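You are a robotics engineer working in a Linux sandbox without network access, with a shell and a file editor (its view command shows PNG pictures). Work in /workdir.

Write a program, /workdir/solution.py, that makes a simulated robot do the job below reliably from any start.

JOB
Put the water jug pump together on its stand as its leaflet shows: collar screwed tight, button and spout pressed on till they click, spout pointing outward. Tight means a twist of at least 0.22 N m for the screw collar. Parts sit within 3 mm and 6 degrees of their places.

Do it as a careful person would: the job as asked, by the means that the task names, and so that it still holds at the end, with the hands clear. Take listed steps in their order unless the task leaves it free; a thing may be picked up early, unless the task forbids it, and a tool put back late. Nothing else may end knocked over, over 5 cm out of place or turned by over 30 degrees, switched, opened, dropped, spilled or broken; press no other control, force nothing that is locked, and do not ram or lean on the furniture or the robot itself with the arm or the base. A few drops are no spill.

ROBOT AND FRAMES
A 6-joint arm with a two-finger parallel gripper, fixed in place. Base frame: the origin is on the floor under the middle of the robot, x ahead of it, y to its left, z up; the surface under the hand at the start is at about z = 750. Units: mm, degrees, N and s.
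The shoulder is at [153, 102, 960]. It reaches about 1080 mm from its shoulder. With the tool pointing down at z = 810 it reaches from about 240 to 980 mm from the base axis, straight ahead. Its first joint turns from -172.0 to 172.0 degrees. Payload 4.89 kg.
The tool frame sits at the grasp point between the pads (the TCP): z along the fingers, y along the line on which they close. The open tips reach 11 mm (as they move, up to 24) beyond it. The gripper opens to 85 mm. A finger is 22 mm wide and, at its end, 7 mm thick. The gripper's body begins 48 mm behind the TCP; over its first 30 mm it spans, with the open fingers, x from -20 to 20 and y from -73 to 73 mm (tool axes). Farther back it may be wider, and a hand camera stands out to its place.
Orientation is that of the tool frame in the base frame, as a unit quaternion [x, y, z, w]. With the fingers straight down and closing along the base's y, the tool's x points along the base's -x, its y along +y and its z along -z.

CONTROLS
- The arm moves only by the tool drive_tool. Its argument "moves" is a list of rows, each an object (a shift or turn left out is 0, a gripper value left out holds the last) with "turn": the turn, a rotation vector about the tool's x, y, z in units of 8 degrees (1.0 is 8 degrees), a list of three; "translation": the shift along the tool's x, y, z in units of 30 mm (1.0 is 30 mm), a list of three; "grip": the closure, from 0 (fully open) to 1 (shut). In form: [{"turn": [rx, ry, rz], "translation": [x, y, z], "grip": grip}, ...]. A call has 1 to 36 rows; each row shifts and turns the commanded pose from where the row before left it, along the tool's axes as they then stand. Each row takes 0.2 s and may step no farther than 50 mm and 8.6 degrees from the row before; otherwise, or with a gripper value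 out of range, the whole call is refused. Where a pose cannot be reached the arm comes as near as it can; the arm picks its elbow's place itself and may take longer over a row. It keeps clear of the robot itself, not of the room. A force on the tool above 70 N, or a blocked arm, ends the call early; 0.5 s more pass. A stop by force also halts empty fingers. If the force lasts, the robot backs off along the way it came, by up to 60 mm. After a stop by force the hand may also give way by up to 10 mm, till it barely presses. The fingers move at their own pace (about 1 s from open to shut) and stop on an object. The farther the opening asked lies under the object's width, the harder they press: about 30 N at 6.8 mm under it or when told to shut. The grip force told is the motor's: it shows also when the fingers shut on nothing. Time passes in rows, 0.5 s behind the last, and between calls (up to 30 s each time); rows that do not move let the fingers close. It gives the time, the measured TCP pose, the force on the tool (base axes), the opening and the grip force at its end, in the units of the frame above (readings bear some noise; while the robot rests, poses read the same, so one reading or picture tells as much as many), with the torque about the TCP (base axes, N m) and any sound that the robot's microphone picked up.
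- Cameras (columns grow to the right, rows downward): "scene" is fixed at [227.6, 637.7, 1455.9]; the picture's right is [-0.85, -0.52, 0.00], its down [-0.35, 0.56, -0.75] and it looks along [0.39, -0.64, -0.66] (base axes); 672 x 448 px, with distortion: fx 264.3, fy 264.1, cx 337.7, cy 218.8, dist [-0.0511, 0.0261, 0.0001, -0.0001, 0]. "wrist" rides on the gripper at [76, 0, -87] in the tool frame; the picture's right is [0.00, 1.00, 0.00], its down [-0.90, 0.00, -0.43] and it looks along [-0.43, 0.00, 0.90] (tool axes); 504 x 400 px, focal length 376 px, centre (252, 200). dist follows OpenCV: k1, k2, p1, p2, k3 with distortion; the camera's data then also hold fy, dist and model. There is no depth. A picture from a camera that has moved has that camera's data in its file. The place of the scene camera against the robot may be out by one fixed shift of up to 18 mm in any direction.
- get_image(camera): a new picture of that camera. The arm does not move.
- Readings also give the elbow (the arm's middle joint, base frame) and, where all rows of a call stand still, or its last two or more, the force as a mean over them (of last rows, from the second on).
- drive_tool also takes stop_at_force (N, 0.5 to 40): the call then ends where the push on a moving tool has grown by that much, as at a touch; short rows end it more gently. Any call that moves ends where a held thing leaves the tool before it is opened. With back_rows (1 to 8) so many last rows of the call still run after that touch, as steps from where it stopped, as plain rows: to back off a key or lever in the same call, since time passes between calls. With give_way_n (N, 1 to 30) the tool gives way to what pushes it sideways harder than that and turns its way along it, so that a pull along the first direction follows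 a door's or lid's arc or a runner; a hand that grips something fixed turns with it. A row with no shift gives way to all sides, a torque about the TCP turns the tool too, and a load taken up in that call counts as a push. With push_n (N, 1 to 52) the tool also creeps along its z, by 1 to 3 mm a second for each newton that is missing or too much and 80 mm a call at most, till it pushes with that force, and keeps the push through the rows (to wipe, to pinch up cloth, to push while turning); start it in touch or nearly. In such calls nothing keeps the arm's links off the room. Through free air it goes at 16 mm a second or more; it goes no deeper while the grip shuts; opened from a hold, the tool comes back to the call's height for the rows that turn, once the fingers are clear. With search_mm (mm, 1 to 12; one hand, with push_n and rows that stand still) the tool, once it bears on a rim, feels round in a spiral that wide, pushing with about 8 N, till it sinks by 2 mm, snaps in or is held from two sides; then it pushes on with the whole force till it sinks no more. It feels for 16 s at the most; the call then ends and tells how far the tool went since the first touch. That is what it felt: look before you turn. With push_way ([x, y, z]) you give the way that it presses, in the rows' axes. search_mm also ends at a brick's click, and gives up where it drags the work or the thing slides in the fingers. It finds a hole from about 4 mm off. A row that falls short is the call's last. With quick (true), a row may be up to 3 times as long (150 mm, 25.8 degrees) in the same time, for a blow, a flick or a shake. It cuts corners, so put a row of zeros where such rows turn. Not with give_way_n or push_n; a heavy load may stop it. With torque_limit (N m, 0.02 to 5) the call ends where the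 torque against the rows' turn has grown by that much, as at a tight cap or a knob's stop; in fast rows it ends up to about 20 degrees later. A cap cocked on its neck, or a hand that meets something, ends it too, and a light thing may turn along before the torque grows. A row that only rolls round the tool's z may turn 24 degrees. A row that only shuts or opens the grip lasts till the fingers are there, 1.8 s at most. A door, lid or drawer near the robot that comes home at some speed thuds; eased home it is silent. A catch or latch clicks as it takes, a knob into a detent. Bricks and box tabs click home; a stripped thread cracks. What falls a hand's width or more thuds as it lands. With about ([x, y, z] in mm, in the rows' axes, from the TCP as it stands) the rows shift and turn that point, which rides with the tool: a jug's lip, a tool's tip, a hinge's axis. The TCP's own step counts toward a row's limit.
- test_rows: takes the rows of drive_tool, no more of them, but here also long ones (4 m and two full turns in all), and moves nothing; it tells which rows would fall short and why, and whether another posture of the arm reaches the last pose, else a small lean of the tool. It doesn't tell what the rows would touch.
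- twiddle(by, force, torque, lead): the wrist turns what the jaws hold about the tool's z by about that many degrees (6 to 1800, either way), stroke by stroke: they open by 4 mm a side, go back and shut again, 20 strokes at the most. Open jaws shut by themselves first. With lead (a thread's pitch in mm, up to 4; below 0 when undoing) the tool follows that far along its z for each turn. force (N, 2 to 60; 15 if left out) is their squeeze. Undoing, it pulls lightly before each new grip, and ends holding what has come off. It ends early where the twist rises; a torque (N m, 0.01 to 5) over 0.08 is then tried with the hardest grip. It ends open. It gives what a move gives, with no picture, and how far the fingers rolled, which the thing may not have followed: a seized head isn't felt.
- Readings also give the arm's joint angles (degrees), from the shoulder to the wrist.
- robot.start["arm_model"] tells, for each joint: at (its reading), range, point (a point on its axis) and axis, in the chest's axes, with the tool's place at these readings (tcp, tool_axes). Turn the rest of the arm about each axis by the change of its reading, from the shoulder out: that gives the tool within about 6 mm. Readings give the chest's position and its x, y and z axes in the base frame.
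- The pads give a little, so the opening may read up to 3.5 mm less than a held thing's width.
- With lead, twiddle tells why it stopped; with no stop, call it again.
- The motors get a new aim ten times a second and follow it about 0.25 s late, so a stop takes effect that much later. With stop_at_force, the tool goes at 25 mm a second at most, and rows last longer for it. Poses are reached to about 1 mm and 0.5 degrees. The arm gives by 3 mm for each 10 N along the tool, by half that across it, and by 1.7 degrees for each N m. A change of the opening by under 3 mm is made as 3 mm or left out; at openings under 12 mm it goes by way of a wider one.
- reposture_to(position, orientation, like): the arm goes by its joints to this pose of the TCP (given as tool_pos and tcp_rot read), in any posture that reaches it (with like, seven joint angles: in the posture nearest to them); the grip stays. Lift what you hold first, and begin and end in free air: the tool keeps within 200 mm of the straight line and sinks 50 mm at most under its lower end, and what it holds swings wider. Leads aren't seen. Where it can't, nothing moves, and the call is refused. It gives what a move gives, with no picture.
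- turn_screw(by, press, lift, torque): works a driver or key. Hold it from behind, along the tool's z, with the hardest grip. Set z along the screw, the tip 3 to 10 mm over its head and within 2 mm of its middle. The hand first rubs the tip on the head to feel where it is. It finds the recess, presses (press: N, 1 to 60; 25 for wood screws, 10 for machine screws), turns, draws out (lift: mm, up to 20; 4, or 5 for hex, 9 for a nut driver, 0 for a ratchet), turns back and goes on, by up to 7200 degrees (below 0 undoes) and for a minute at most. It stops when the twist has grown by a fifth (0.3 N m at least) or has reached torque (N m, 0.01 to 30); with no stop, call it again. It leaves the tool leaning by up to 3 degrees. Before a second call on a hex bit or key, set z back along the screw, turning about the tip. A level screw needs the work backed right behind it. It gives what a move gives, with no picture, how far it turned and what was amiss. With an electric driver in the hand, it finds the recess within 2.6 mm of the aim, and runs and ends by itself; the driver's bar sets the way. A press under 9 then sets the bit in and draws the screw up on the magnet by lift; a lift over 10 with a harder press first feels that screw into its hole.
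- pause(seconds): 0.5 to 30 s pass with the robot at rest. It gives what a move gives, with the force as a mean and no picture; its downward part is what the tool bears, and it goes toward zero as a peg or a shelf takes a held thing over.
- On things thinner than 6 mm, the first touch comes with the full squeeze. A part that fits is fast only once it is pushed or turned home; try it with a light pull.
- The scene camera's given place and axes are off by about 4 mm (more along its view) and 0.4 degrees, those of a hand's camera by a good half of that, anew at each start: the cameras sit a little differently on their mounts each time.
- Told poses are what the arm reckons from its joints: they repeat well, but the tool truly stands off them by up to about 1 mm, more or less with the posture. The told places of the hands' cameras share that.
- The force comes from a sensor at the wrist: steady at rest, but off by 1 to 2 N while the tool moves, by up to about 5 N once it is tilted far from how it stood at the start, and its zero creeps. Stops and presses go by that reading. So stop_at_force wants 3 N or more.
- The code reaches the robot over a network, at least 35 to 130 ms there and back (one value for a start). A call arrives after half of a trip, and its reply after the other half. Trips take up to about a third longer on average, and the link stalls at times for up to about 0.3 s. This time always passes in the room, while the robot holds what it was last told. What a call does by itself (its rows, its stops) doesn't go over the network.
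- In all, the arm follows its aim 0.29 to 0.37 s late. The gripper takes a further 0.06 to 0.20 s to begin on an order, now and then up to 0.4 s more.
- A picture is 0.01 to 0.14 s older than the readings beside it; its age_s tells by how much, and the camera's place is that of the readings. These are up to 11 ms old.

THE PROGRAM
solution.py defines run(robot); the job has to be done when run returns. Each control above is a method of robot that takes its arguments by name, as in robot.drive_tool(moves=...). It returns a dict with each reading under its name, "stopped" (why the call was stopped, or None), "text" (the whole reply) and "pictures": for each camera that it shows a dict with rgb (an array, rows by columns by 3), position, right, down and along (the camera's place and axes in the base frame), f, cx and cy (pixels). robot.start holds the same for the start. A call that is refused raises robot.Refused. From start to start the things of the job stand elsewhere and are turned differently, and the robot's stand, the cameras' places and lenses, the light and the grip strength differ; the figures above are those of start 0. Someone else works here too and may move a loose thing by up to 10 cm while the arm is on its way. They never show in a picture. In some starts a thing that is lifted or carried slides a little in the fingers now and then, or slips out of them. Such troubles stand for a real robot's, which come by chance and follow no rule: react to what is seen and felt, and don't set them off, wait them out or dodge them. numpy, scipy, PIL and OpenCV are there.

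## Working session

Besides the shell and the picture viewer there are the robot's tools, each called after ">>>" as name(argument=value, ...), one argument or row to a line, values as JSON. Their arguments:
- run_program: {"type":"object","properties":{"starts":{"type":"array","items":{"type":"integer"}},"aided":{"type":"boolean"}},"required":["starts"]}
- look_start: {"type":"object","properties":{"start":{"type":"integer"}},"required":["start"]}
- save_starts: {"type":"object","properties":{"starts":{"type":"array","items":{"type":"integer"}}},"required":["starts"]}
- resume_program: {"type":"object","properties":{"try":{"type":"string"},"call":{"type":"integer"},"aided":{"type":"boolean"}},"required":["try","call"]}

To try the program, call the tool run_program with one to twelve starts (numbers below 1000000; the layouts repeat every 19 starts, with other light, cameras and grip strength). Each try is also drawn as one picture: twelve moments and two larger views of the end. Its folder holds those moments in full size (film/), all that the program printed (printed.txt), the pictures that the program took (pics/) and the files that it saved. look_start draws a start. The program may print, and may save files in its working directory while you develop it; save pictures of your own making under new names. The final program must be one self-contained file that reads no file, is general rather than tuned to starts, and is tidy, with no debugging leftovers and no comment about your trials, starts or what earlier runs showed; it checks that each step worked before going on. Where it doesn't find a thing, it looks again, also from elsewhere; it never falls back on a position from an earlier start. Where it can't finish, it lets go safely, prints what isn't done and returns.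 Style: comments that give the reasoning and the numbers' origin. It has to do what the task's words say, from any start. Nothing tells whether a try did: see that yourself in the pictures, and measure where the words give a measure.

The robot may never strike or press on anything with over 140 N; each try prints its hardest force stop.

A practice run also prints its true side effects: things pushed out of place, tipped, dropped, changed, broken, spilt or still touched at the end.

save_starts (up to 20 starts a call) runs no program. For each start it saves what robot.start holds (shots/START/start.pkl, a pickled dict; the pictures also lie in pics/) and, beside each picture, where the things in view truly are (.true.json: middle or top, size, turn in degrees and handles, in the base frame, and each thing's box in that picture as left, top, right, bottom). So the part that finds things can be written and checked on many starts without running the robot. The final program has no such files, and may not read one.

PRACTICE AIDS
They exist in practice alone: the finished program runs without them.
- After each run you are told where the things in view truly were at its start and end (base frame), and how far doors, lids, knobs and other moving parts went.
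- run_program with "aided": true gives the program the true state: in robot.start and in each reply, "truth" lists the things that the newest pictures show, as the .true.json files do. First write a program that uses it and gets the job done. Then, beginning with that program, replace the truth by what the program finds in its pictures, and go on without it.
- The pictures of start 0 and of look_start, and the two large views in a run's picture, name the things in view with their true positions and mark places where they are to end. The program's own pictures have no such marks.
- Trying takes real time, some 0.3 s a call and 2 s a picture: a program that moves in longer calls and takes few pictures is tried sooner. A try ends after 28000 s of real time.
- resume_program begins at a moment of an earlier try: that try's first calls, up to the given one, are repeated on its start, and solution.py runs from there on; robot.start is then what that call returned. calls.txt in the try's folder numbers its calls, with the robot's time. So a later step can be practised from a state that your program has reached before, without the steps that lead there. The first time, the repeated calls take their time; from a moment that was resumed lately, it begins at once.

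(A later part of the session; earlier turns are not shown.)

```bash
cd /workdir; ls; wc -l src/*; cat dev/build.sh; cat src/a_geom.py src/b_shape.py src/c_parts.py
```

```text
__pycache__
cache
dev
old
pics
runs
shots
solution.py
src
start0
tab.py
   80 src/a_geom.py
  151 src/b_shape.py
   99 src/c_parts.py
   67 src/d_hand.py
  272 src/e_vision.py
  183 src/f_bench.py
  208 src/g_plan.py
   63 src/h_arm.py
  446 src/i_job.py
 1569 total
#!/bin/bash
cd /workdir
if [ "$1" = final ]; then cat src/[a-z]_*.py > solution.py; else cat src/[a-z]_*.py dev/trace.py > solution.py; fi
python3 -m py_compile solution.py && wc -l solution.py
import re
from contextlib import suppress
from functools import cached_property, lru_cache

import cv2
import numpy as np
from scipy.spatial import cKDTree
from scipy.spatial.transform import Rotation

# ---------------------------------------------------------------------------
# Poses are 4 x 4 matrices; lengths in mm, angles in degrees.
# ---------------------------------------------------------------------------
EX, EY, EZ = np.eye(3)
TABLE = 750.0  # height of the work surface, as the task gives it


def pose(at=(0, 0, 0), turn=None):
    m = np.eye(4)
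    m[:3, 3] = at
    if turn is not None:
        m[:3, :3] = turn
    return m


def spin(vector):
    return cv2.Rodrigues(np.radians(np.asarray(vector, float)))[0]


def turn_of(matrix):
    return Rotation.from_matrix(matrix[:3, :3]).as_rotvec(degrees=True)


def inv(m):
    return pose(-m[:3, :3].T @ m[:3, 3], m[:3, :3].T)


def apply(m, points):
    return np.asarray(points, float) @ m[:3, :3].T + m[:3, 3]


def norm(v):
    return np.linalg.norm(v, axis=-1)


def unit(v):
    return v / np.maximum(norm(v), 1e-9)[..., None]


def wrap(angle):
    return (angle + 180.0) % 360.0 - 180.0


def heading(v):
    return float(np.degrees(np.arctan2(v[1], v[0])))


def angle_between(a, b):
    return float(np.degrees(np.arctan2(norm(np.cross(a, b)), a @ b)))


def swing(a, b):
    """The shortest turn that takes direction a to direction b."""
    return spin(unit(np.cross(a, b)) * angle_between(a, b))


def tilt_of(m):
    return angle_between(m[:3, 2], EZ)


def upright(at, yaw=0.0):
    return pose(at, spin(EZ * yaw))



def raised(m, by):
    return pose(EZ * by) @ m


def grid(xs, ys, zs=(0,)):
    return np.stack(np.meshgrid(xs, ys, zs, indexing="ij"), -1).reshape(-1, 3).astype(float)

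# ---------------------------------------------------------------------------
# Shapes: what a thing's outline looks like from any side.
# ---------------------------------------------------------------------------
class Shape:
    """A rigid thing made of turned pieces, prisms and pipes."""
    SPACING = 2.5  # between outline points, about 5 px in a close view

    def __init__(self, rough=0.0):
        self.rough = rough               # how far flutes and ribs stand out of the shape
        self.creases = np.zeros((0, 6))  # sharp edges: point, tangent
        self.hoops = np.zeros((0, 8))    # round walls: middle, axis, radius, slope
        self.skin = np.zeros((0, 3))     # points all over the surface
        self.solids = []
        self.thin = False
        self.round = True                # the same all round its z axis

    @cached_property
    def bounds(self):
        return np.array([self.skin.min(0) - 1.5, self.skin.max(0) + 1.5])

    @cached_property
    def middle(self):
        return self.bounds.mean(0)

    @cached_property
    def radius(self):
        return norm(self.skin - self.middle).max()

    def _along(self, a, b):
        count = max(1, round(norm(b - a) / self.SPACING))
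        return a + ((np.arange(count) + 0.5) / count)[:, None] * (b - a)

    def _circle(self, radius):
        count = max(8, round(2 * np.pi * radius / self.SPACING))
        a = np.arange(count) * 2 * np.pi / count
        return np.c_[np.cos(a), np.sin(a), 0 * a]

    @staticmethod
    def _section(polygon):
        """A test for points in a polygon that is shrunk by 0.5 mm, so that an edge does not hide itself."""
        low = polygon.min(0) - 2
        mask = np.zeros(((polygon.max(0) + 2 - low) * 4).astype(int)[::-1], np.uint8)
        cv2.fillPoly(mask, [np.round((polygon - low) * 4).astype(np.int32)], 1)
        mask = cv2.erode(mask, np.ones((5, 5), np.uint8)) > 0
        return lambda a, b: mask[np.clip((b - low[1]) * 4 + 0.5, 0, mask.shape[0] - 1).astype(int),
                                 np.clip((a - low[0]) * 4 + 0.5, 0, mask.shape[1] - 1).astype(int)]

    def lathe(self, profile, rims, at=(0, 0, 0)):
        """A turned piece. profile: (r, z) corners, anticlockwise; rims: those that show as edges."""
        profile, at = np.array(profile, float), np.array(at, float)
        for r, z in rims:
            u = self._circle(r)
            self.creases = np.r_[self.creases, np.c_[at + r * u + z * EZ, np.cross(EZ, u)]]
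        for a, b in zip(profile, np.roll(profile, -1, 0)):
            for r, z in self._along(a, b):
                self.skin = np.r_[self.skin, at + r * self._circle(r) + z * EZ]
                if r > 0 and b[1] - a[1] > 0.5 * norm(b - a) and norm(b - a) > 1.9:
                    self.hoops = np.r_[self.hoops, [[*(at + z * EZ), *EZ, r, (b[0] - a[0]) / (b[1] - a[1])]]]
        within = self._section(np.where(profile == 0, [-2, 0], profile))
        self.solids.append(lambda p: within(np.hypot(p[..., 0] - at[0], p[..., 1] - at[1]), p[..., 2] - at[2]))
        return self

    def lines(self, *corners):
        """Sharp edges from corner to corner."""
        for a, b in zip(np.array(corners[:-1], float), np.array(corners[1:], float)):
            points = self._along(a, b)
            self.creases = np.r_[self.creases, np.c_[points, 0 * points + unit(b - a)]]
        return self

    def prism(self, section, x0, x1):
        """A bar along x with the given (y, z) section."""
        section = np.c_[np.zeros(len(section)), section]
        for a, b in zip(section, np.roll(section, -1, 0)):
            self.lines(b + x0 * EX, a + x0 * EX, a + x1 * EX, b + x1 * EX)
            face = self._along(a, b)[:, None] + self._along(x0 * EX, x1 * EX)
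            self.skin = np.r_[self.skin, face.reshape(-1, 3)]
        within = self._section(section[:, 1:])
        self.solids.append(lambda p: within(p[..., 1], p[..., 2]) & (p[..., 0] > x0 + 0.5) & (p[..., 0] < x1 - 0.5))
        self.round = False
        return self

    def pipe(self, path, radius):
        """A round pipe along a line of points."""
        path = np.array(path, float)
        middles = []
        for a, b in zip(path[:-1], path[1:]):
            axis = unit(b - a)
            for middle in self._along(a, b):
                middles.append(middle)
                self.hoops = np.r_[self.hoops, [[*middle, *axis, radius, 0]]]
                self.skin = np.r_[self.skin, middle + radius * self._circle(radius) @ swing(EZ, axis).T]
        tree = cKDTree(middles[1:-1])
        self.solids.append(lambda p: tree.query(p, distance_upper_bound=radius)[0] < radius - 0.5)
        self.round = False
        return self

    def wire(self, path):
        """A wire: so thin that it shows as one line and hides nothing."""
        self.creases = np.c_[path, unit(np.gradient(path, axis=0))]
        self.skin, self.thin = path, True
        return self

    def holds(self, points):
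        """Which points (shape's frame) lie in the material."""
        return np.any([solid(points) for solid in self.solids] + [np.zeros(points.shape[:-1], bool)], 0)

    def hides(self, points, eye):
        """Which points this shape hides from the eye (all in the shape's frame)."""
        low, high = self.bounds
        ray = unit(eye - points)
        near, far = np.sort([(low - points) / (ray + 1e-9), (high - points) / (ray + 1e-9)], 0)
        near, far = np.maximum(near.max(1), 1.2), np.minimum(far.min(1), norm(eye - points))
        hidden, some = np.zeros(len(points), bool), far > near
        stride = max(1.2, self.radius / 40)
        if some.any():
            steps = np.minimum(near[some, None] + np.arange(0, (far - near).max(), stride), far[some, None])
            hidden[some] = self.holds(points[some, None] + steps[..., None] * ray[some, None]).any(1)
        return hidden

    def outline(self, eye):
        """Points and tangents of all edges that the eye (shape's frame) sees."""
        middle, axis, radius, slope = self.hoops[:, :3], self.hoops[:, 3:6], self.hoops[:, 6], self.hoops[:, 7]
        height = ((eye - middle) * axis).sum(1)
        across = eye - middle - height[:, None] * axis
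        cosine = (radius + slope * height) / np.maximum(norm(across), 1e-6)  # where a ray grazes the wall
        grazed, edges = np.abs(cosine) < 0.95, [self.creases]
        for side in (1, -1):
            sine = side * np.sqrt(np.maximum(1 - cosine ** 2, 0))
            out = cosine[:, None] * unit(across) + sine[:, None] * np.cross(axis, unit(across))
            edges.append(np.c_[middle + radius[:, None] * out, unit(axis + slope[:, None] * out)][grazed])
        edges = np.concatenate(edges)
        edges = edges[~self.hides(edges[:, :3], eye)]
        return edges[:, :3], edges[:, 3:]


    def sketch(self, eye):
        """A coarse outline for searching: some 70 points, kept in store for sight lines 12 degrees apart."""
        sight = eye - self.middle
        turn = spin(EZ * (heading(sight) if self.round else 0))
        points, tangents = self._sketch(tuple(np.round(5 * unit(sight @ turn))))
        return points @ turn.T, tangents @ turn.T

    @lru_cache(maxsize=None)
    def _sketch(self, sight):
        points, tangents = self.outline(self.middle + (300 + self.radius) * unit(np.array(sight)))
        some, apart = [], np.full(len(points), np.inf)
        while len(some) < min(len(points), 70):  # spread evenly, so that a small feature counts
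            some.append(apart.argmax())
            apart = np.minimum(apart, norm(points - points[some[-1]]))
        return points[some], tangents[some]

# ---------------------------------------------------------------------------
# The things of the job. Sizes were measured in close pictures, to about 0.2 mm.
# Each part's z runs up its axis from its foot; x points to the pump's outlet.
# ---------------------------------------------------------------------------
def bar(half_width, z0, z1):
    return [(-half_width, z0), (half_width, z0), (half_width, z1), (-half_width, z1)]


def coil():
    """Nine right-hand turns, of which the first and the last lie nearly flat."""
    turns = np.arange(0, 9, 1 / 32)
    z = np.interp(turns, [0, 0.5, 1, 1.5, 7.5, 8, 8.5, 9], [0.7, 0.8, 2.2, 6.2, 58.3, 62.7, 64, 64.3])
    return np.c_[13.7 * np.cos(2 * np.pi * turns), 13.7 * np.sin(2 * np.pi * turns), z]


PRONG = [(19.1, 24), (19.1, 80), (10.8, 80), (7.85, 75.4), (7.85, 58)]
FOLDS = 13.1 + 8.1 * np.arange(5)


def printed(*corners):
    """An outline on the leaflet's face, from points (across, up the face)."""
    return [(x, -97 + 0.483 * s, 5 + 0.875 * s) for x, s in corners + corners[:1]]


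# The leaflet is an A3 tent card, x to its right, y to its back; the lines are its three dark pictures of the stand.
LEAFLET = (Shape().prism([(-97, 0), (96, 0), (46.5, 265), (-97, 5)], -210, 210)
           .lines(*printed((-172, 243), (-106, 226), (-130, 190), (-197, 207)))
           .lines(*printed((29, 60), (94, 46), (72, 12), (9, 27)))
           .lines(*printed((107, 77), (186, 77), (186, 15), (107, 15))))
BOARD = Shape().prism(bar(100, 0, 8), -100, 100)
# The two boards carry a holder each: its place on the board, and its shape.
HOLDERS = [(at, Shape().lathe([(6.5, 8), (13.8, 8), (13.8, top), (6.5, top)], [(13.8, top), (6.5, top), (13.8, 8)]))
           for at, top in (((-54, 49, 0), 40), ((-2, 54, 0), 28))]
STAND = (Shape()
         .lathe([(20.5, 24), (27.7, 24), (27.7, 62.4), (26, 65.2), (21.2, 65.2), (20.5, 62)],
                [(26, 65.2), (21.2, 65.2), (27.7, 62.4), (27.7, 24)])
         .prism(PRONG + [(-y, z) for y, z in PRONG[::-1]], 36.3, 48.5)
         .prism(bar(75, 0, 23.2), -79.8, 110.2))
BUNG = Shape().lathe([(8.8, 0), (18.3, 0), (19.8, 7.9), (26.8, 7.9), (26.8, 16), (8.8, 16)],
                     [(26.8, 16), (8.8, 16), (26.8, 7.9), (18.3, 0), (8.8, 0)])
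BODY = (Shape()
        .lathe([(28.7, 0), (32.2, 0), (32.2, 29.4), (30.3, 34.9), (24.7, 34.9), (24.7, 45), (25.2, 46), (25.2, 57),
                (22.8, 57), (22.8, 34), (8, 34), (6.5, 32), (6.5, 28), (28.7, 28)],
               [(25.2, 57), (22.8, 57), (32.2, 0), (28.7, 0), (30.3, 34.9), (24.7, 34.9), (6.5, 32)])
        .lathe([(0, 17.7), (9.4, 17.7), (9.4, 40.8), (6.6, 40.8), (6.6, 22), (0, 22)],
               [(9.4, 40.8), (6.6, 40.8), (9.4, 17.7)], at=(64.8, 0, 0))
        .prism(bar(6.7, 18.4, 25.8), 32, 56))
RISER = Shape().lathe([(0, 0), (5.2, 0), (6, 3), (6, 45.6), (11.1, 45.6), (11.1, 48.6), (6, 48.6), (6, 66), (5, 68), (0, 68)],
                      [(3.6, 68), (11.1, 48.6), (11.1, 45.6), (5.2, 0)])
RING = Shape().lathe([(6.35, 0), (11, 0), (11, 14), (6.35, 14)], [(11, 14), (6.35, 14), (11, 0), (6.35, 0)])
SPRING = Shape().wire(coil())
BELLOWS = Shape().lathe([(18.9, 0), (19.3, 0), (21.3, 2), (21.3, 6), (24.6, 6), (24.6, 9), (17.6, 9)]
                        + [corner for z in FOLDS for corner in ((20.6, z), (17.6, z + 4))]
                        + [(17.6, 51), (18.9, 51), (18.9, 53.8), (4.9, 53.8), (4.9, 62.5), (4, 64), (0, 64),
                           (0, 49), (15.5, 49), (15.5, 3)],
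                        [(19.1, 0), (24.6, 6), (24.6, 9), (18.9, 51), (18.9, 53.8), (3.8, 64)] + [(20.6, z) for z in FOLDS])
COLLAR = Shape(rough=0.6).lathe([(26, 0), (28.8, 0), (28.8, 20), (21.1, 20), (21.1, 18), (26, 18)],
                       [(28.8, 20), (21.1, 20), (28.8, 0), (26, 0)])
BUTTON = Shape().lathe([(0, 0), (24.6, 0), (24.6, 14.8), (23, 16.3), (12, 18.3), (0, 19)], [(24.6, 0), (24.5, 14.8), (5.2, 0)])
SPOUT = (Shape()
         .lathe([(0, 0), (5, 0), (6, 2), (6, 15), (9.2, 15), (9.2, 34.6), (0, 34.6)], [(9.2, 15), (9.2, 34.6), (5, 0)])
         .pipe([(x, 0, z) for x, z in ((0, 34.6), (0, 63.8), (1, 69.5), (4, 74.4), (8.5, 78), (14, 79.7), (50.5, 84.3),
                                       (55.8, 84), (60.6, 82), (64.5, 78.4), (66.9, 73.8), (71.1, 60.4))], 5.25))


class Part:
    """One loose part.
    seat: where its foot ends up, in the stand's frame.      hosts: the parts that guide it there, first to last.
    pinches: heights on its axis to grip it at, best first.  drop: from how high it finds its own way to the seat.
    proud: how far above the seat it rests until it is screwed or pressed home.
    tip: the lean from which it falls back onto its foot; 0.7 of the angle at which it would balance.
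    beds: for a part that is not round, the directions in it that can point down when it lies at rest."""

    def __init__(self, name, shape, colour, seat, hosts, pinches, drop, tip, proud=0, beds=(), reversible=False):
        self.name, self.shape, self.colour, self.seat, self.hosts = name, shape, colour, pose(seat), hosts
        self.pinches, self.drop, self.tip, self.proud, self.reversible = pinches, drop, tip, proud, reversible
        self.beds = [unit(np.array(bed, float)) for bed in beds or ((0, 0, -1), (1, 0, 0))]
        # Orientations to try in a search, some 22 degrees apart: a fit finds its way from half of that.
        if shape.round:
            self.rests = [spin(EZ * yaw) @ spin(EY * tilt) for tilt in np.arange(0, 91 if reversible else 181, 22.5)
                          for yaw in np.linspace(0, 360, max(1, round(16 * np.sin(np.radians(tilt)))), endpoint=False)]
        else:
            self.rests = [spin(EZ * yaw) @ swing(bed, -EZ) for bed in self.beds for yaw in range(0, 360, 12)]


GREY, YELLOW, BLUE, RED = (10, 10, 9), (180, 138, 42), (45, 85, 130), (175, 60, 48)
bung = Part("neck bung", BUNG, YELLOW, (0, 0, 57), (), (9, 12), 6.5, 55)
body = Part("pump body", BODY, BLUE, (0, 0, 43), (), (41, 47, 15), 8, 30,
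            beds=((0, 0, -1), (0.36, 0.93, 0), (0.36, -0.93, 0), (0.01, 0, 1)))
riser = Part("riser tube", RISER, GREY, (0, 0, 32), (body,), (55, 59, 63), 32, 0)
ring = Part("valve ring", RING, RED, (0, 0, 81), (riser,), (10.5, 8), 16, 35, reversible=True)
spring = Part("pump spring", SPRING, GREY, (0, 0, 78), (ring,), (33, 42, 51), 12, 10, reversible=True)
bellows = Part("pump bellows", BELLOWS, GREY, (0, 0, 94), (spring, body), (24, 34, 44), 6, 15)
collar = Part("screw collar", COLLAR, BLUE, (0, 0, 87), (bellows, body), (8, 12), 3, 50, proud=8)
button = Part("press button", BUTTON, RED, (0, 0, 148), (bellows,), (7, 10), 3, 52, proud=1.5)
spout = Part("pump spout", SPOUT, GREY, (64.8, 0, 70.3), (body,), (39.7, 49, 56), 6, 0, proud=1.5,
             beds=((0, 0, -1), (0, 1, 0), (0, -1, 0)))
PARTS = [bung, body, riser, ring, spring, bellows, collar, button, spout]  # the leaflet's steps 2 to 10
```

```bash
cd /workdir; cat src/i_job.py
```

```text
# ---------------------------------------------------------------------------
# The job.
# ---------------------------------------------------------------------------
TIGHT = 0.42  # N m; about twice what is asked, as the reading scatters by 0.05


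class Job:
    def __init__(self, robot):
        self.arm = Arm(robot)
        self.bench = None
        self.grip = None  # what is in the fingers
        self.last_seen = {}  # for a part that has gone astray, a point to look at first

    # ----- getting about -----

    def check_grip(self):
        reply = self.arm.reply
        if self.grip and ("left the tool" in str(reply["stopped"]) or reply["gripper_force"] < 4
                          or self.arm.gap < self.grip.width - 6):
            part, self.grip = self.grip.part, None
            self.last_seen[part] = np.array([*self.arm.tcp[:2, 3], TABLE + 30])
            raise Trouble(f"the {part.name} slipped out of the fingers")

    def go(self, *path, **options):
        """A move that should meet nothing."""
        arrived = self.arm.move(*path, **{"step": 30 if self.grip else 45, **options})
        self.check_grip()
        if not arrived:
            raise Trouble(f"a move ended early ({self.arm.reply['stopped'] or 'out of reach'})")

    def feel(self, goal, force):
        """Goes slowly till it touches or is there; gives the distance that was left."""
        self.arm.move(goal, step=3, stop_at_force=force)
        self.check_grip()
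        return norm((goal - self.arm.tcp)[:3, 3])

    def travel(self, goal):
        """Up, across and down. A part is carried low, in case it slips; the empty hand clears every loose
        part. The pump is given a wide berth, since someone may shift the stand by 10 cm."""
        arm, bench = self.arm, self.bench
        terrain = bench.terrain()
        if bench.stand is not None:
            disc = grid(*[np.arange(-110, 111, 2)] * 2)
            terrain.add(disc[norm(disc) <= 110] + [*bench.stand[:2, 3], bench.crest() - 8])
        all_known = self.grip and len(bench.loose) + len(bench.seated) + 1 >= len(PARTS)
        path = route(terrain, arm.aim, goal, arm.gap, self.grip.points if self.grip else np.zeros((0, 3)),
                     TABLE + (30 if all_known else 115))
        for leg in (path[:1], path[1:], [goal]):
            if not alike(arm.aim, leg[-1], 1, 1):
                self.go(*leg)

    def look_at(self, point, distance, turn=0):
        self.travel(sight(self.bench.terrain(), self.arm.mount, point, distance, turn))
        if not self.grip and self.arm.gap < FULL_GAP - 4:
            self.arm.open_to(FULL_GAP)
        return self.arm.look()

    def look_round(self, point, distance=190):
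        """Two views of a point, 80 degrees apart; the one nearer to the hand's present turn first."""
        first = 40 if posture(self.arm.aim, lenient=True)[0][3] < 0 else -40
        return [self.look_at(point, distance, turn) for turn in (first, -first)]

    # ----- finding things -----

    def find_leaflet(self):
        """Looks round from high up until the leaflet shows, and then straight at it to make sure."""
        arm = self.arm
        bearing = outward(arm.aim[:3, 3])
        open_air = Terrain(upright(spin(EZ * bearing) @ [1100, 0, TABLE], bearing - 90), [])

        def glance(ahead, towards):
            wrist = SHOULDER + spin(EZ * bearing) @ [ahead, 0, 290]
            tcp = pose(wrist, spin(EZ * towards) @ spin(-EY * 43) @ DOWN) @ pose(EZ * HAND)
            self.go(*route(open_air, arm.aim, tcp, arm.gap, np.zeros((0, 3)), TABLE))
            return arm.look()

        for ahead, aside in [(ahead, aside) for ahead in (400, 470) for aside in (0, 45, -45, 90, -90)]:
            with suppress(Trouble):
                view = glance(ahead, bearing + aside)
                match = find_leaflet(view)
                if match.share > 0.3:
                    second = glance(ahead, heading((match.place - view.camera)[:3, 3]) + 5)
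                    match = fit(LEAFLET, [view, second], best([match, find_leaflet(second)]).place, FLAT)
                    if match.share > SURE:
                        return match.place
        raise Trouble("the leaflet is not in sight")

    def survey(self, pattern=0):
        """Two rows of views over the table; each pattern looks from other places."""
        shift, turn = ((0, 0), (60, 35), (-60, -35))[pattern % 3]
        points = [(x + shift, -375 - abs(shift), 0) for x in range(-400, 401, 200)]
        points += [(x - shift, -150, 0) for x in range(380, -381, -190)]
        views = []
        for point in apply(self.bench.leaflet, points):
            try:
                views.append(self.look_at(point, 390, turn))
            except Trouble:
                self.check_grip()
        return views

    def explore(self):
        """Finds everything on the table, and where the camera truly sits on the hand."""
        arm = self.arm
        bench = self.bench = self.bench or Bench(self.find_leaflet())
        views = self.survey()
        bench.stand = bench.find_stand(views).place
        for _ in range(4):
            close = [self.look_at(bench.stand[:3, 3] + 50 * EZ, 300)]
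            bench.stand = bench.find_stand(close).place
            close += [self.look_at(bench.stand[:3, 3] + 50 * EZ, 190, turn) for turn in (-65, 0, 65)]
            share, stand, mount = calibrate(close, bench.stand, arm.told_mount)
            if share > 0.6:  # four views that agree reach 0.7 or more
                break
        else:
            raise Trouble("the stand is not in sight")
        bench.stand, arm.mount = stand, mount
        for view in views:
            view.mount_at(mount)
        bench.leaflet = fit(LEAFLET, views, bench.leaflet, FLAT).place
        bench.find_boards(views)
        bench.find_parts(views)

    def find_stand(self, views, others=()):
        """Keeps track of the stand: in these views, else from higher up, else in a survey. Gives how far it has gone."""
        bench = self.bench
        with suppress(Trouble):
            return bench.follow_stand(views, others)
        view = self.look_at(bench.stand[:3, 3] + 60 * EZ, 350)
        try:
            bench.follow_stand([view], self.load(view))
        except Trouble:
            match = bench.find_stand(self.survey())
            if match.share < SURE:
                raise
            bench.stand = match.place
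        return np.inf

    def locate(self, part):
        """Finds a loose part and gives two close views of it. If it is not where it was, it is
        looked for from higher up, and then all over the table."""
        bench = self.bench
        for attempt in range(5):
            if part in bench.loose:
                middle = self.last_seen[part] = apply(bench.loose[part], part.shape.middle)
                views = self.look_round(middle)
                match = best([bench.judge(part, views, bench.loose.pop(part)), bench.find(part, views, [middle])])
                if match.share > SURE:
                    bench.loose[part] = match.place
                    del self.last_seen[part]
                    return views
            views = self.look_round(self.last_seen.pop(part), 340) if part in self.last_seen else self.survey(attempt)
            match = bench.find(part, views)
            if match.share > 0.24:  # worth a closer look
                bench.loose[part] = match.place
        raise Trouble(f"the {part.name} is not in sight")

    # ----- taking, bringing and letting go -----

    def load(self, view):
        return [(self.grip.part.shape, view.tool @ self.grip.held)] if self.grip else []

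    def pick(self, part):
        arm, bench = self.arm, self.bench
        views = self.locate(part)
        terrain, goal = bench.terrain(part), bench.goal(part)
        grip, tcp, opening = grasp(part, bench.loose[part], goal, terrain)
        for _ in range(3):
            arm.open_to(opening)
            self.travel(tcp @ pose(-EZ * STAND_OFF))
            view = arm.look()
            alone = bench.judge(part, [view], bench.loose[part], spread=(1, 1, 1, 2, 2, 2), reaches=(4, 2, 2))
            together = bench.judge(part, views + [view], bench.loose[part])
            if min(alone.share, together.share) < 0.8 * SURE:
                raise Trouble(f"the {part.name} is no longer where it was")
            bench.loose[part], planned = together.place, (tcp, opening)
            grip, tcp, opening = grasp(part, together.place, goal, terrain, near=arm.aim)
            if alike(tcp, planned[0], 10, 17):
                break
        if abs(opening - planned[1]) > 3:
            arm.open_to(opening)
        self.go(tcp @ pose(-EZ * (STAND_OFF - 10)))
        if self.feel(tcp, 4) > 3:
            self.go(arm.aim @ pose(-EZ * STAND_OFF), step=15)
            raise Trouble(f"the fingers met something on their way to the {part.name}")
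        arm.open_to(grip.width - 8)  # the full squeeze
        if abs(arm.gap - grip.width) > 4 or arm.reply["gripper_force"] < 8:
            arm.open_to(opening)
            self.go(arm.aim @ pose(-EZ * STAND_OFF), step=15)
            raise Trouble(f"the fingers did not close on the {part.name}")
        del bench.loose[part]
        own_turn = heading((inv(tcp @ grip.held) @ together.place)[:3, 0])
        self.grip = Grip(part, grip.held @ upright((0, 0, 0), own_turn), arm.gap)
        self.go(raised(arm.aim, 22), step=6)

    def release(self):
        """Lets go and backs off along the fingers; gives the part's place."""
        arm, grip = self.arm, self.grip
        place, self.grip = arm.tcp @ grip.held, None
        self.bench.loose[grip.part] = place
        arm.open_to(grip.width + RELEASE)
        self.go(arm.aim @ pose(-EZ * STAND_OFF), step=12)
        return place

    def set_down(self):
        """Puts what is held on a free patch of the table, the way that best allows a new grasp."""
        arm, bench, grip = self.arm, self.bench, self.grip
        terrain, turn = bench.terrain(), (rest_for(grip) or (0, arm.aim[:3, :3]))[1]
        spots = apply(bench.leaflet, grid(range(-420, 421, 20), range(-440, -139, 20)))
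        # Free for 100 mm all round is best; and it should be near, and at a middling reach.
        cost = sum(100.0 * (terrain.height(spots, side) > TABLE + 0.1) for side in (40, 40, 40, 40, 70, 100))
        cost += 0.2 * norm((spots - arm.aim[:3, 3])[:, :2]) + np.maximum(np.abs(norm((spots - SHOULDER)[:, :2]) - 580) - 120, 0)
        for spot in spots[np.argsort(cost)[:40]]:
            ways = []
            for yaw in range(0, 360, 15):
                tcp = pose((0, 0, 0), spin(EZ * yaw) @ turn)
                tcp[:3, 3] = spot - apply(tcp @ grip.held, grip.part.shape.middle)
                tcp = raised(tcp, max(terrain.lack(apply(tcp, grip.points)), hand_lack(terrain, tcp, grip.width + RELEASE)))
                ways.append((tcp[2, 3] + max(strain(terrain, raised(tcp, up)) for up in (0, 100)), tcp))
            height, tcp = min(ways, key=lambda way: way[0])
            if height < np.inf and apply(tcp, grip.points)[:, 2].min() < TABLE + 15:
                self.travel(raised(tcp, 25))
                self.feel(raised(tcp, -1), 4)
                self.release()
                return
        raise Trouble(f"no place to set the {grip.part.name} down")

    def line_up(self, part, high):
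        """Brings the held part over its goal, either above the whole pump or just above where it enters, and measures
        there how it sits in the fingers and where the stand is. Tells whether it is in line; None if it can't be."""
        def plan():
            terrain = bench.terrain()
            way = delivery(self.grip, bench.goal(part, 0), terrain, arm.aim)
            if way:
                points = apply(way[1], self.grip.points)
                entry = max(terrain.lack(points, 4), way[2]) + 6
                return raised(way[1], max(entry, bench.crest() + 14 - points[:, 2].min()) if high else entry)

        arm, bench = self.arm, self.bench
        above = plan()
        if above is None:
            return None
        if high:
            self.travel(above)
        elif self.feel(above, 4) > 2:
            return False
        view = arm.look()
        self.grip.held = in_fingers(self.grip, view)
        if self.find_stand([view], self.load(view)) > 3:
            return False
        again = plan()
        return None if again is None else alike(above, again, 4, 4)

    def lower(self, part):
        """Goes from the part's first host straight down to its last. Where it catches on a rim,
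        it tries again from points all round, 1.3 and then 2.4 mm off. Tells whether it got there."""
        arm, bench = self.arm, self.bench
        ways = [delivery(self.grip, bench.goal(part, host), bench.terrain(), arm.aim) for host in (0, -1)]
        if None in ways:
            return False
        (_, first, _), (_, tcp, lift) = ways
        top = raised(first, arm.aim[2, 3] - first[2, 3])
        end = raised(tcp, lift + 1 if lift > 1 else -3)
        self.go(top)
        self.feel(end, 5)
        for shift in [spin(EZ * turn) @ EX * off for off in (1.3, 2.4) for turn in (0, 180, 60, 240, 120, 300)]:
            if arm.tcp[2, 3] - tcp[2, 3] < lift + 3.5:
                return True
            back = raised(arm.aim, 3)
            self.go(back, pose(shift) @ between(top, end, (top[2, 3] - back[2, 3]) / (top[2, 3] - end[2, 3])))
            self.feel(end, 5)
        return False

    def insert(self, part):
        """Brings the held part onto its goal; tells whether it could."""
        tries = 0
        for _ in range(7):
            ready = self.line_up(part, high=True) and self.line_up(part, high=False)
            if ready and self.lower(part):
                return True
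            tries += bool(ready)
            if ready is None or tries == 2:
                break
            self.go(raised(self.arm.aim, 10), step=5)
        return False

    # ----- checking and driving home -----

    def inspect(self, part):
        """Looks at a part that has been put on. Gives how far it stands above its seat, or None if it is not in line."""
        bench = self.bench
        bench.loose.pop(part, None)
        bench.seated.setdefault(part, inv(bench.stand) @ bench.goal(part))
        for _ in range(3):
            views = self.look_round(apply(bench.stand @ part.seat, part.shape.middle))
            if self.find_stand(views) < 3:
                break
        # Little of a seated part shows, so it is taken to stand upright unless a lean fits plainly better.
        start = bench.stand @ upright(bench.seated[part][:3, 3], heading(bench.seated[part][:3, 0]))
        match = best(bench.judge(part, views, raised(start, up), spread=(2, 2, 3, 0.03, 0.03, 12), reaches=(6, 4, 2, 2))
                     for up in (0, 4, 8, 13, -4, -8))
        leaning = bench.judge(part, views, match.place if match.count else start)
        if leaning.merit > 1.2 * match.merit + 0.1:
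            match = leaning
        place = inv(bench.stand) @ match.place if match.share > SURE else None
        if place is None or tilt_of(place) > 5 or norm((apply(place, part.shape.middle) - apply(part.seat, part.shape.middle))[:2]) > 4:
            del bench.seated[part]
            bench.loose[part] = start if place is None else match.place
            return None
        bench.seated[part] = place
        for host in {body, bellows} & set(bench.seated) - {part}:
            match = fit(host.shape, views, bench.stand @ bench.seated[host], (1, 1, 0.5, 0.5, 0.5, 2), reaches=(4, 2, 2), others=bench.pump(host))
            if match.share > SURE:
                bench.seated[host] = inv(bench.stand) @ match.place
        return place[2, 3] - part.seat[2, 3]

    def reach_over(self, tcp, gap):
        """Goes with the empty hand to a pose given in the stand's frame, checking on the way that the stand has stayed."""
        arm, bench = self.arm, self.bench
        for _ in range(4):
            goal = bench.stand @ tcp
            self.travel(raised(goal, max(bench.crest() + 14 + tip_reach(0) - goal[2, 3], 14)))
            if self.find_stand([arm.look()]) < 3:
                arm.open_to(gap)
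                return bench.stand @ tcp
        raise Trouble("the stand does not stay")

    def over(self, part, height, roll):
        """A pose in the stand's frame with the fingers pointing down the axis of a seated part."""
        point = self.bench.stand @ [*apply(self.bench.seated[part], part.shape.middle * EZ)[:2], height, 1]
        turret = posture(pose(point[:3], DOWN), lenient=True)[0][0]
        return inv(self.bench.stand) @ pose(point[:3], attitude(turret, 0, 0, roll))

    def press(self, part, forces):
        """Pushes on a seated part with the finger tips, harder each time, until it clicks."""
        arm = self.arm
        skin = part.shape.skin
        top = skin[skin[:, 2] > skin[:, 2].max() - 0.3]
        gap = 2 * norm(top[:, :2]).min()
        gap += 2 * bool(gap)  # clear of what passes through its bore
        height = self.bench.seated[part][2, 3] + top[0, 2] + tip_reach(gap)
        tcp, clicks = self.reach_over(self.over(part, height, 0), gap), arm.clicks
        self.go(raised(tcp, 10))
        self.feel(raised(tcp, part.seat[2, 3] - self.bench.seated[part][2, 3] - 3), 4)
        clicked = self.push(forces, clicks)
        self.go(raised(arm.aim, 30), step=10)
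        return clicked

    def push(self, forces, clicks):
        """Pushes along the fingers with one force after the other, until more than so many clicks have been heard."""
        for force in forces:
            if self.arm.clicks == clicks:
                self.arm.drive([{}] * 6, push_n=force)
        return self.arm.clicks > clicks

    def screw(self):
        """Turns the collar down in half turns, following its thread with a light push, and then tightens it
        in small steps. The tips stay 9 mm above the collar's seat, so that the palm clears the bellows."""
        arm, bench = self.arm, self.bench
        start = self.reach_over(self.over(collar, collar.seat[2, 3] + 9 + tip_reach(58), -100), 72)
        if self.feel(start, 5) > 3:
            self.go(raised(arm.aim, 80), step=15)
            raise Trouble("the fingers met something on their way to the collar")
        twist = 0
        for _ in range(10):  # the thread has two and a half turns
            idle = arm.torque
            arm.open_to(50)
            if not 55 < arm.gap < 62:
                break
            if not arm.roll(180, 30, push_n=4, torque_limit=0.15):
                for _ in range(15):
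                    arm.roll(2, 1)
                    twist = arm.torque - idle
                    if twist > TIGHT:
                        break
            if twist > TIGHT:
                # The body has 2.5 degrees of play each way in the fork; turning back by that and by
                # what the arm has given (1.7 degrees for each N m) leaves the outlet in the middle.
                arm.roll(-2.5 - 1.7 * twist, 2)
                break
            arm.open_to(72)
            back = -posture(arm.aim, lenient=True)[0][3] - 100
            self.go(raised(arm.aim, start[2, 3] - arm.aim[2, 3]))
            arm.roll(back, int(abs(back) / 20) + 1)
            self.go(start)
        arm.open_to(72)
        self.go(raised(arm.aim, 80), step=15)
        return twist > TIGHT

    def fit(self, part):
        """One try at a step of the leaflet, from whatever state the last one left; tells whether it is done."""
        bench = self.bench
        home, clicks = False, self.arm.clicks
        if part not in bench.seated:
            if not self.grip:
                self.pick(part)
            if not self.insert(part):
                self.set_down()
                return False
            if part is spout and tilt_of(self.arm.aim @ pose(turn=DOWN)) < 15:
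                home = self.push((12, 20, 28, 36, 44, 52), clicks)
            self.release()
        high = self.inspect(part)
        if high is None:
            return False
        if part is collar:
            home = self.screw()
        elif part is button:
            home = self.press(button, (15, 25, 35, 44, 52))
        elif part is spout:
            if not home:
                bench.loose[part] = bench.stand @ bench.seated.pop(part)
            return home
        elif high > 2.2:
            self.press(part, (10,))
            return False
        else:
            return True
        high = self.inspect(part)
        return home and high is not None and abs(high) < 2.2

    def retry(self, step, tries):
        for _ in range(tries):
            try:
                if step() is not False:
                    return True
            except (Trouble, self.arm.robot.Refused) as trouble:
                print("Trying again:", trouble)
        return False

    def leave(self):
        """Puts down what is still held and takes the hand well away from the pump."""
        if self.grip:
            self.retry(self.set_down, 2)
        if self.bench and self.bench.stand is not None:
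            self.retry(lambda: self.travel(sight(self.bench.terrain(), self.arm.mount, self.bench.stand[:3, 3], 480, 0)), 2)


def run(robot):
    job, left = Job(robot), list(PARTS)
    if job.retry(job.explore, 3):
        while left and job.retry(lambda: job.fit(left[0]), 10):
            left.pop(0)
    job.leave()
    print("Not done: " + ", ".join(part.name for part in left) if left else "The pump is together.")
```

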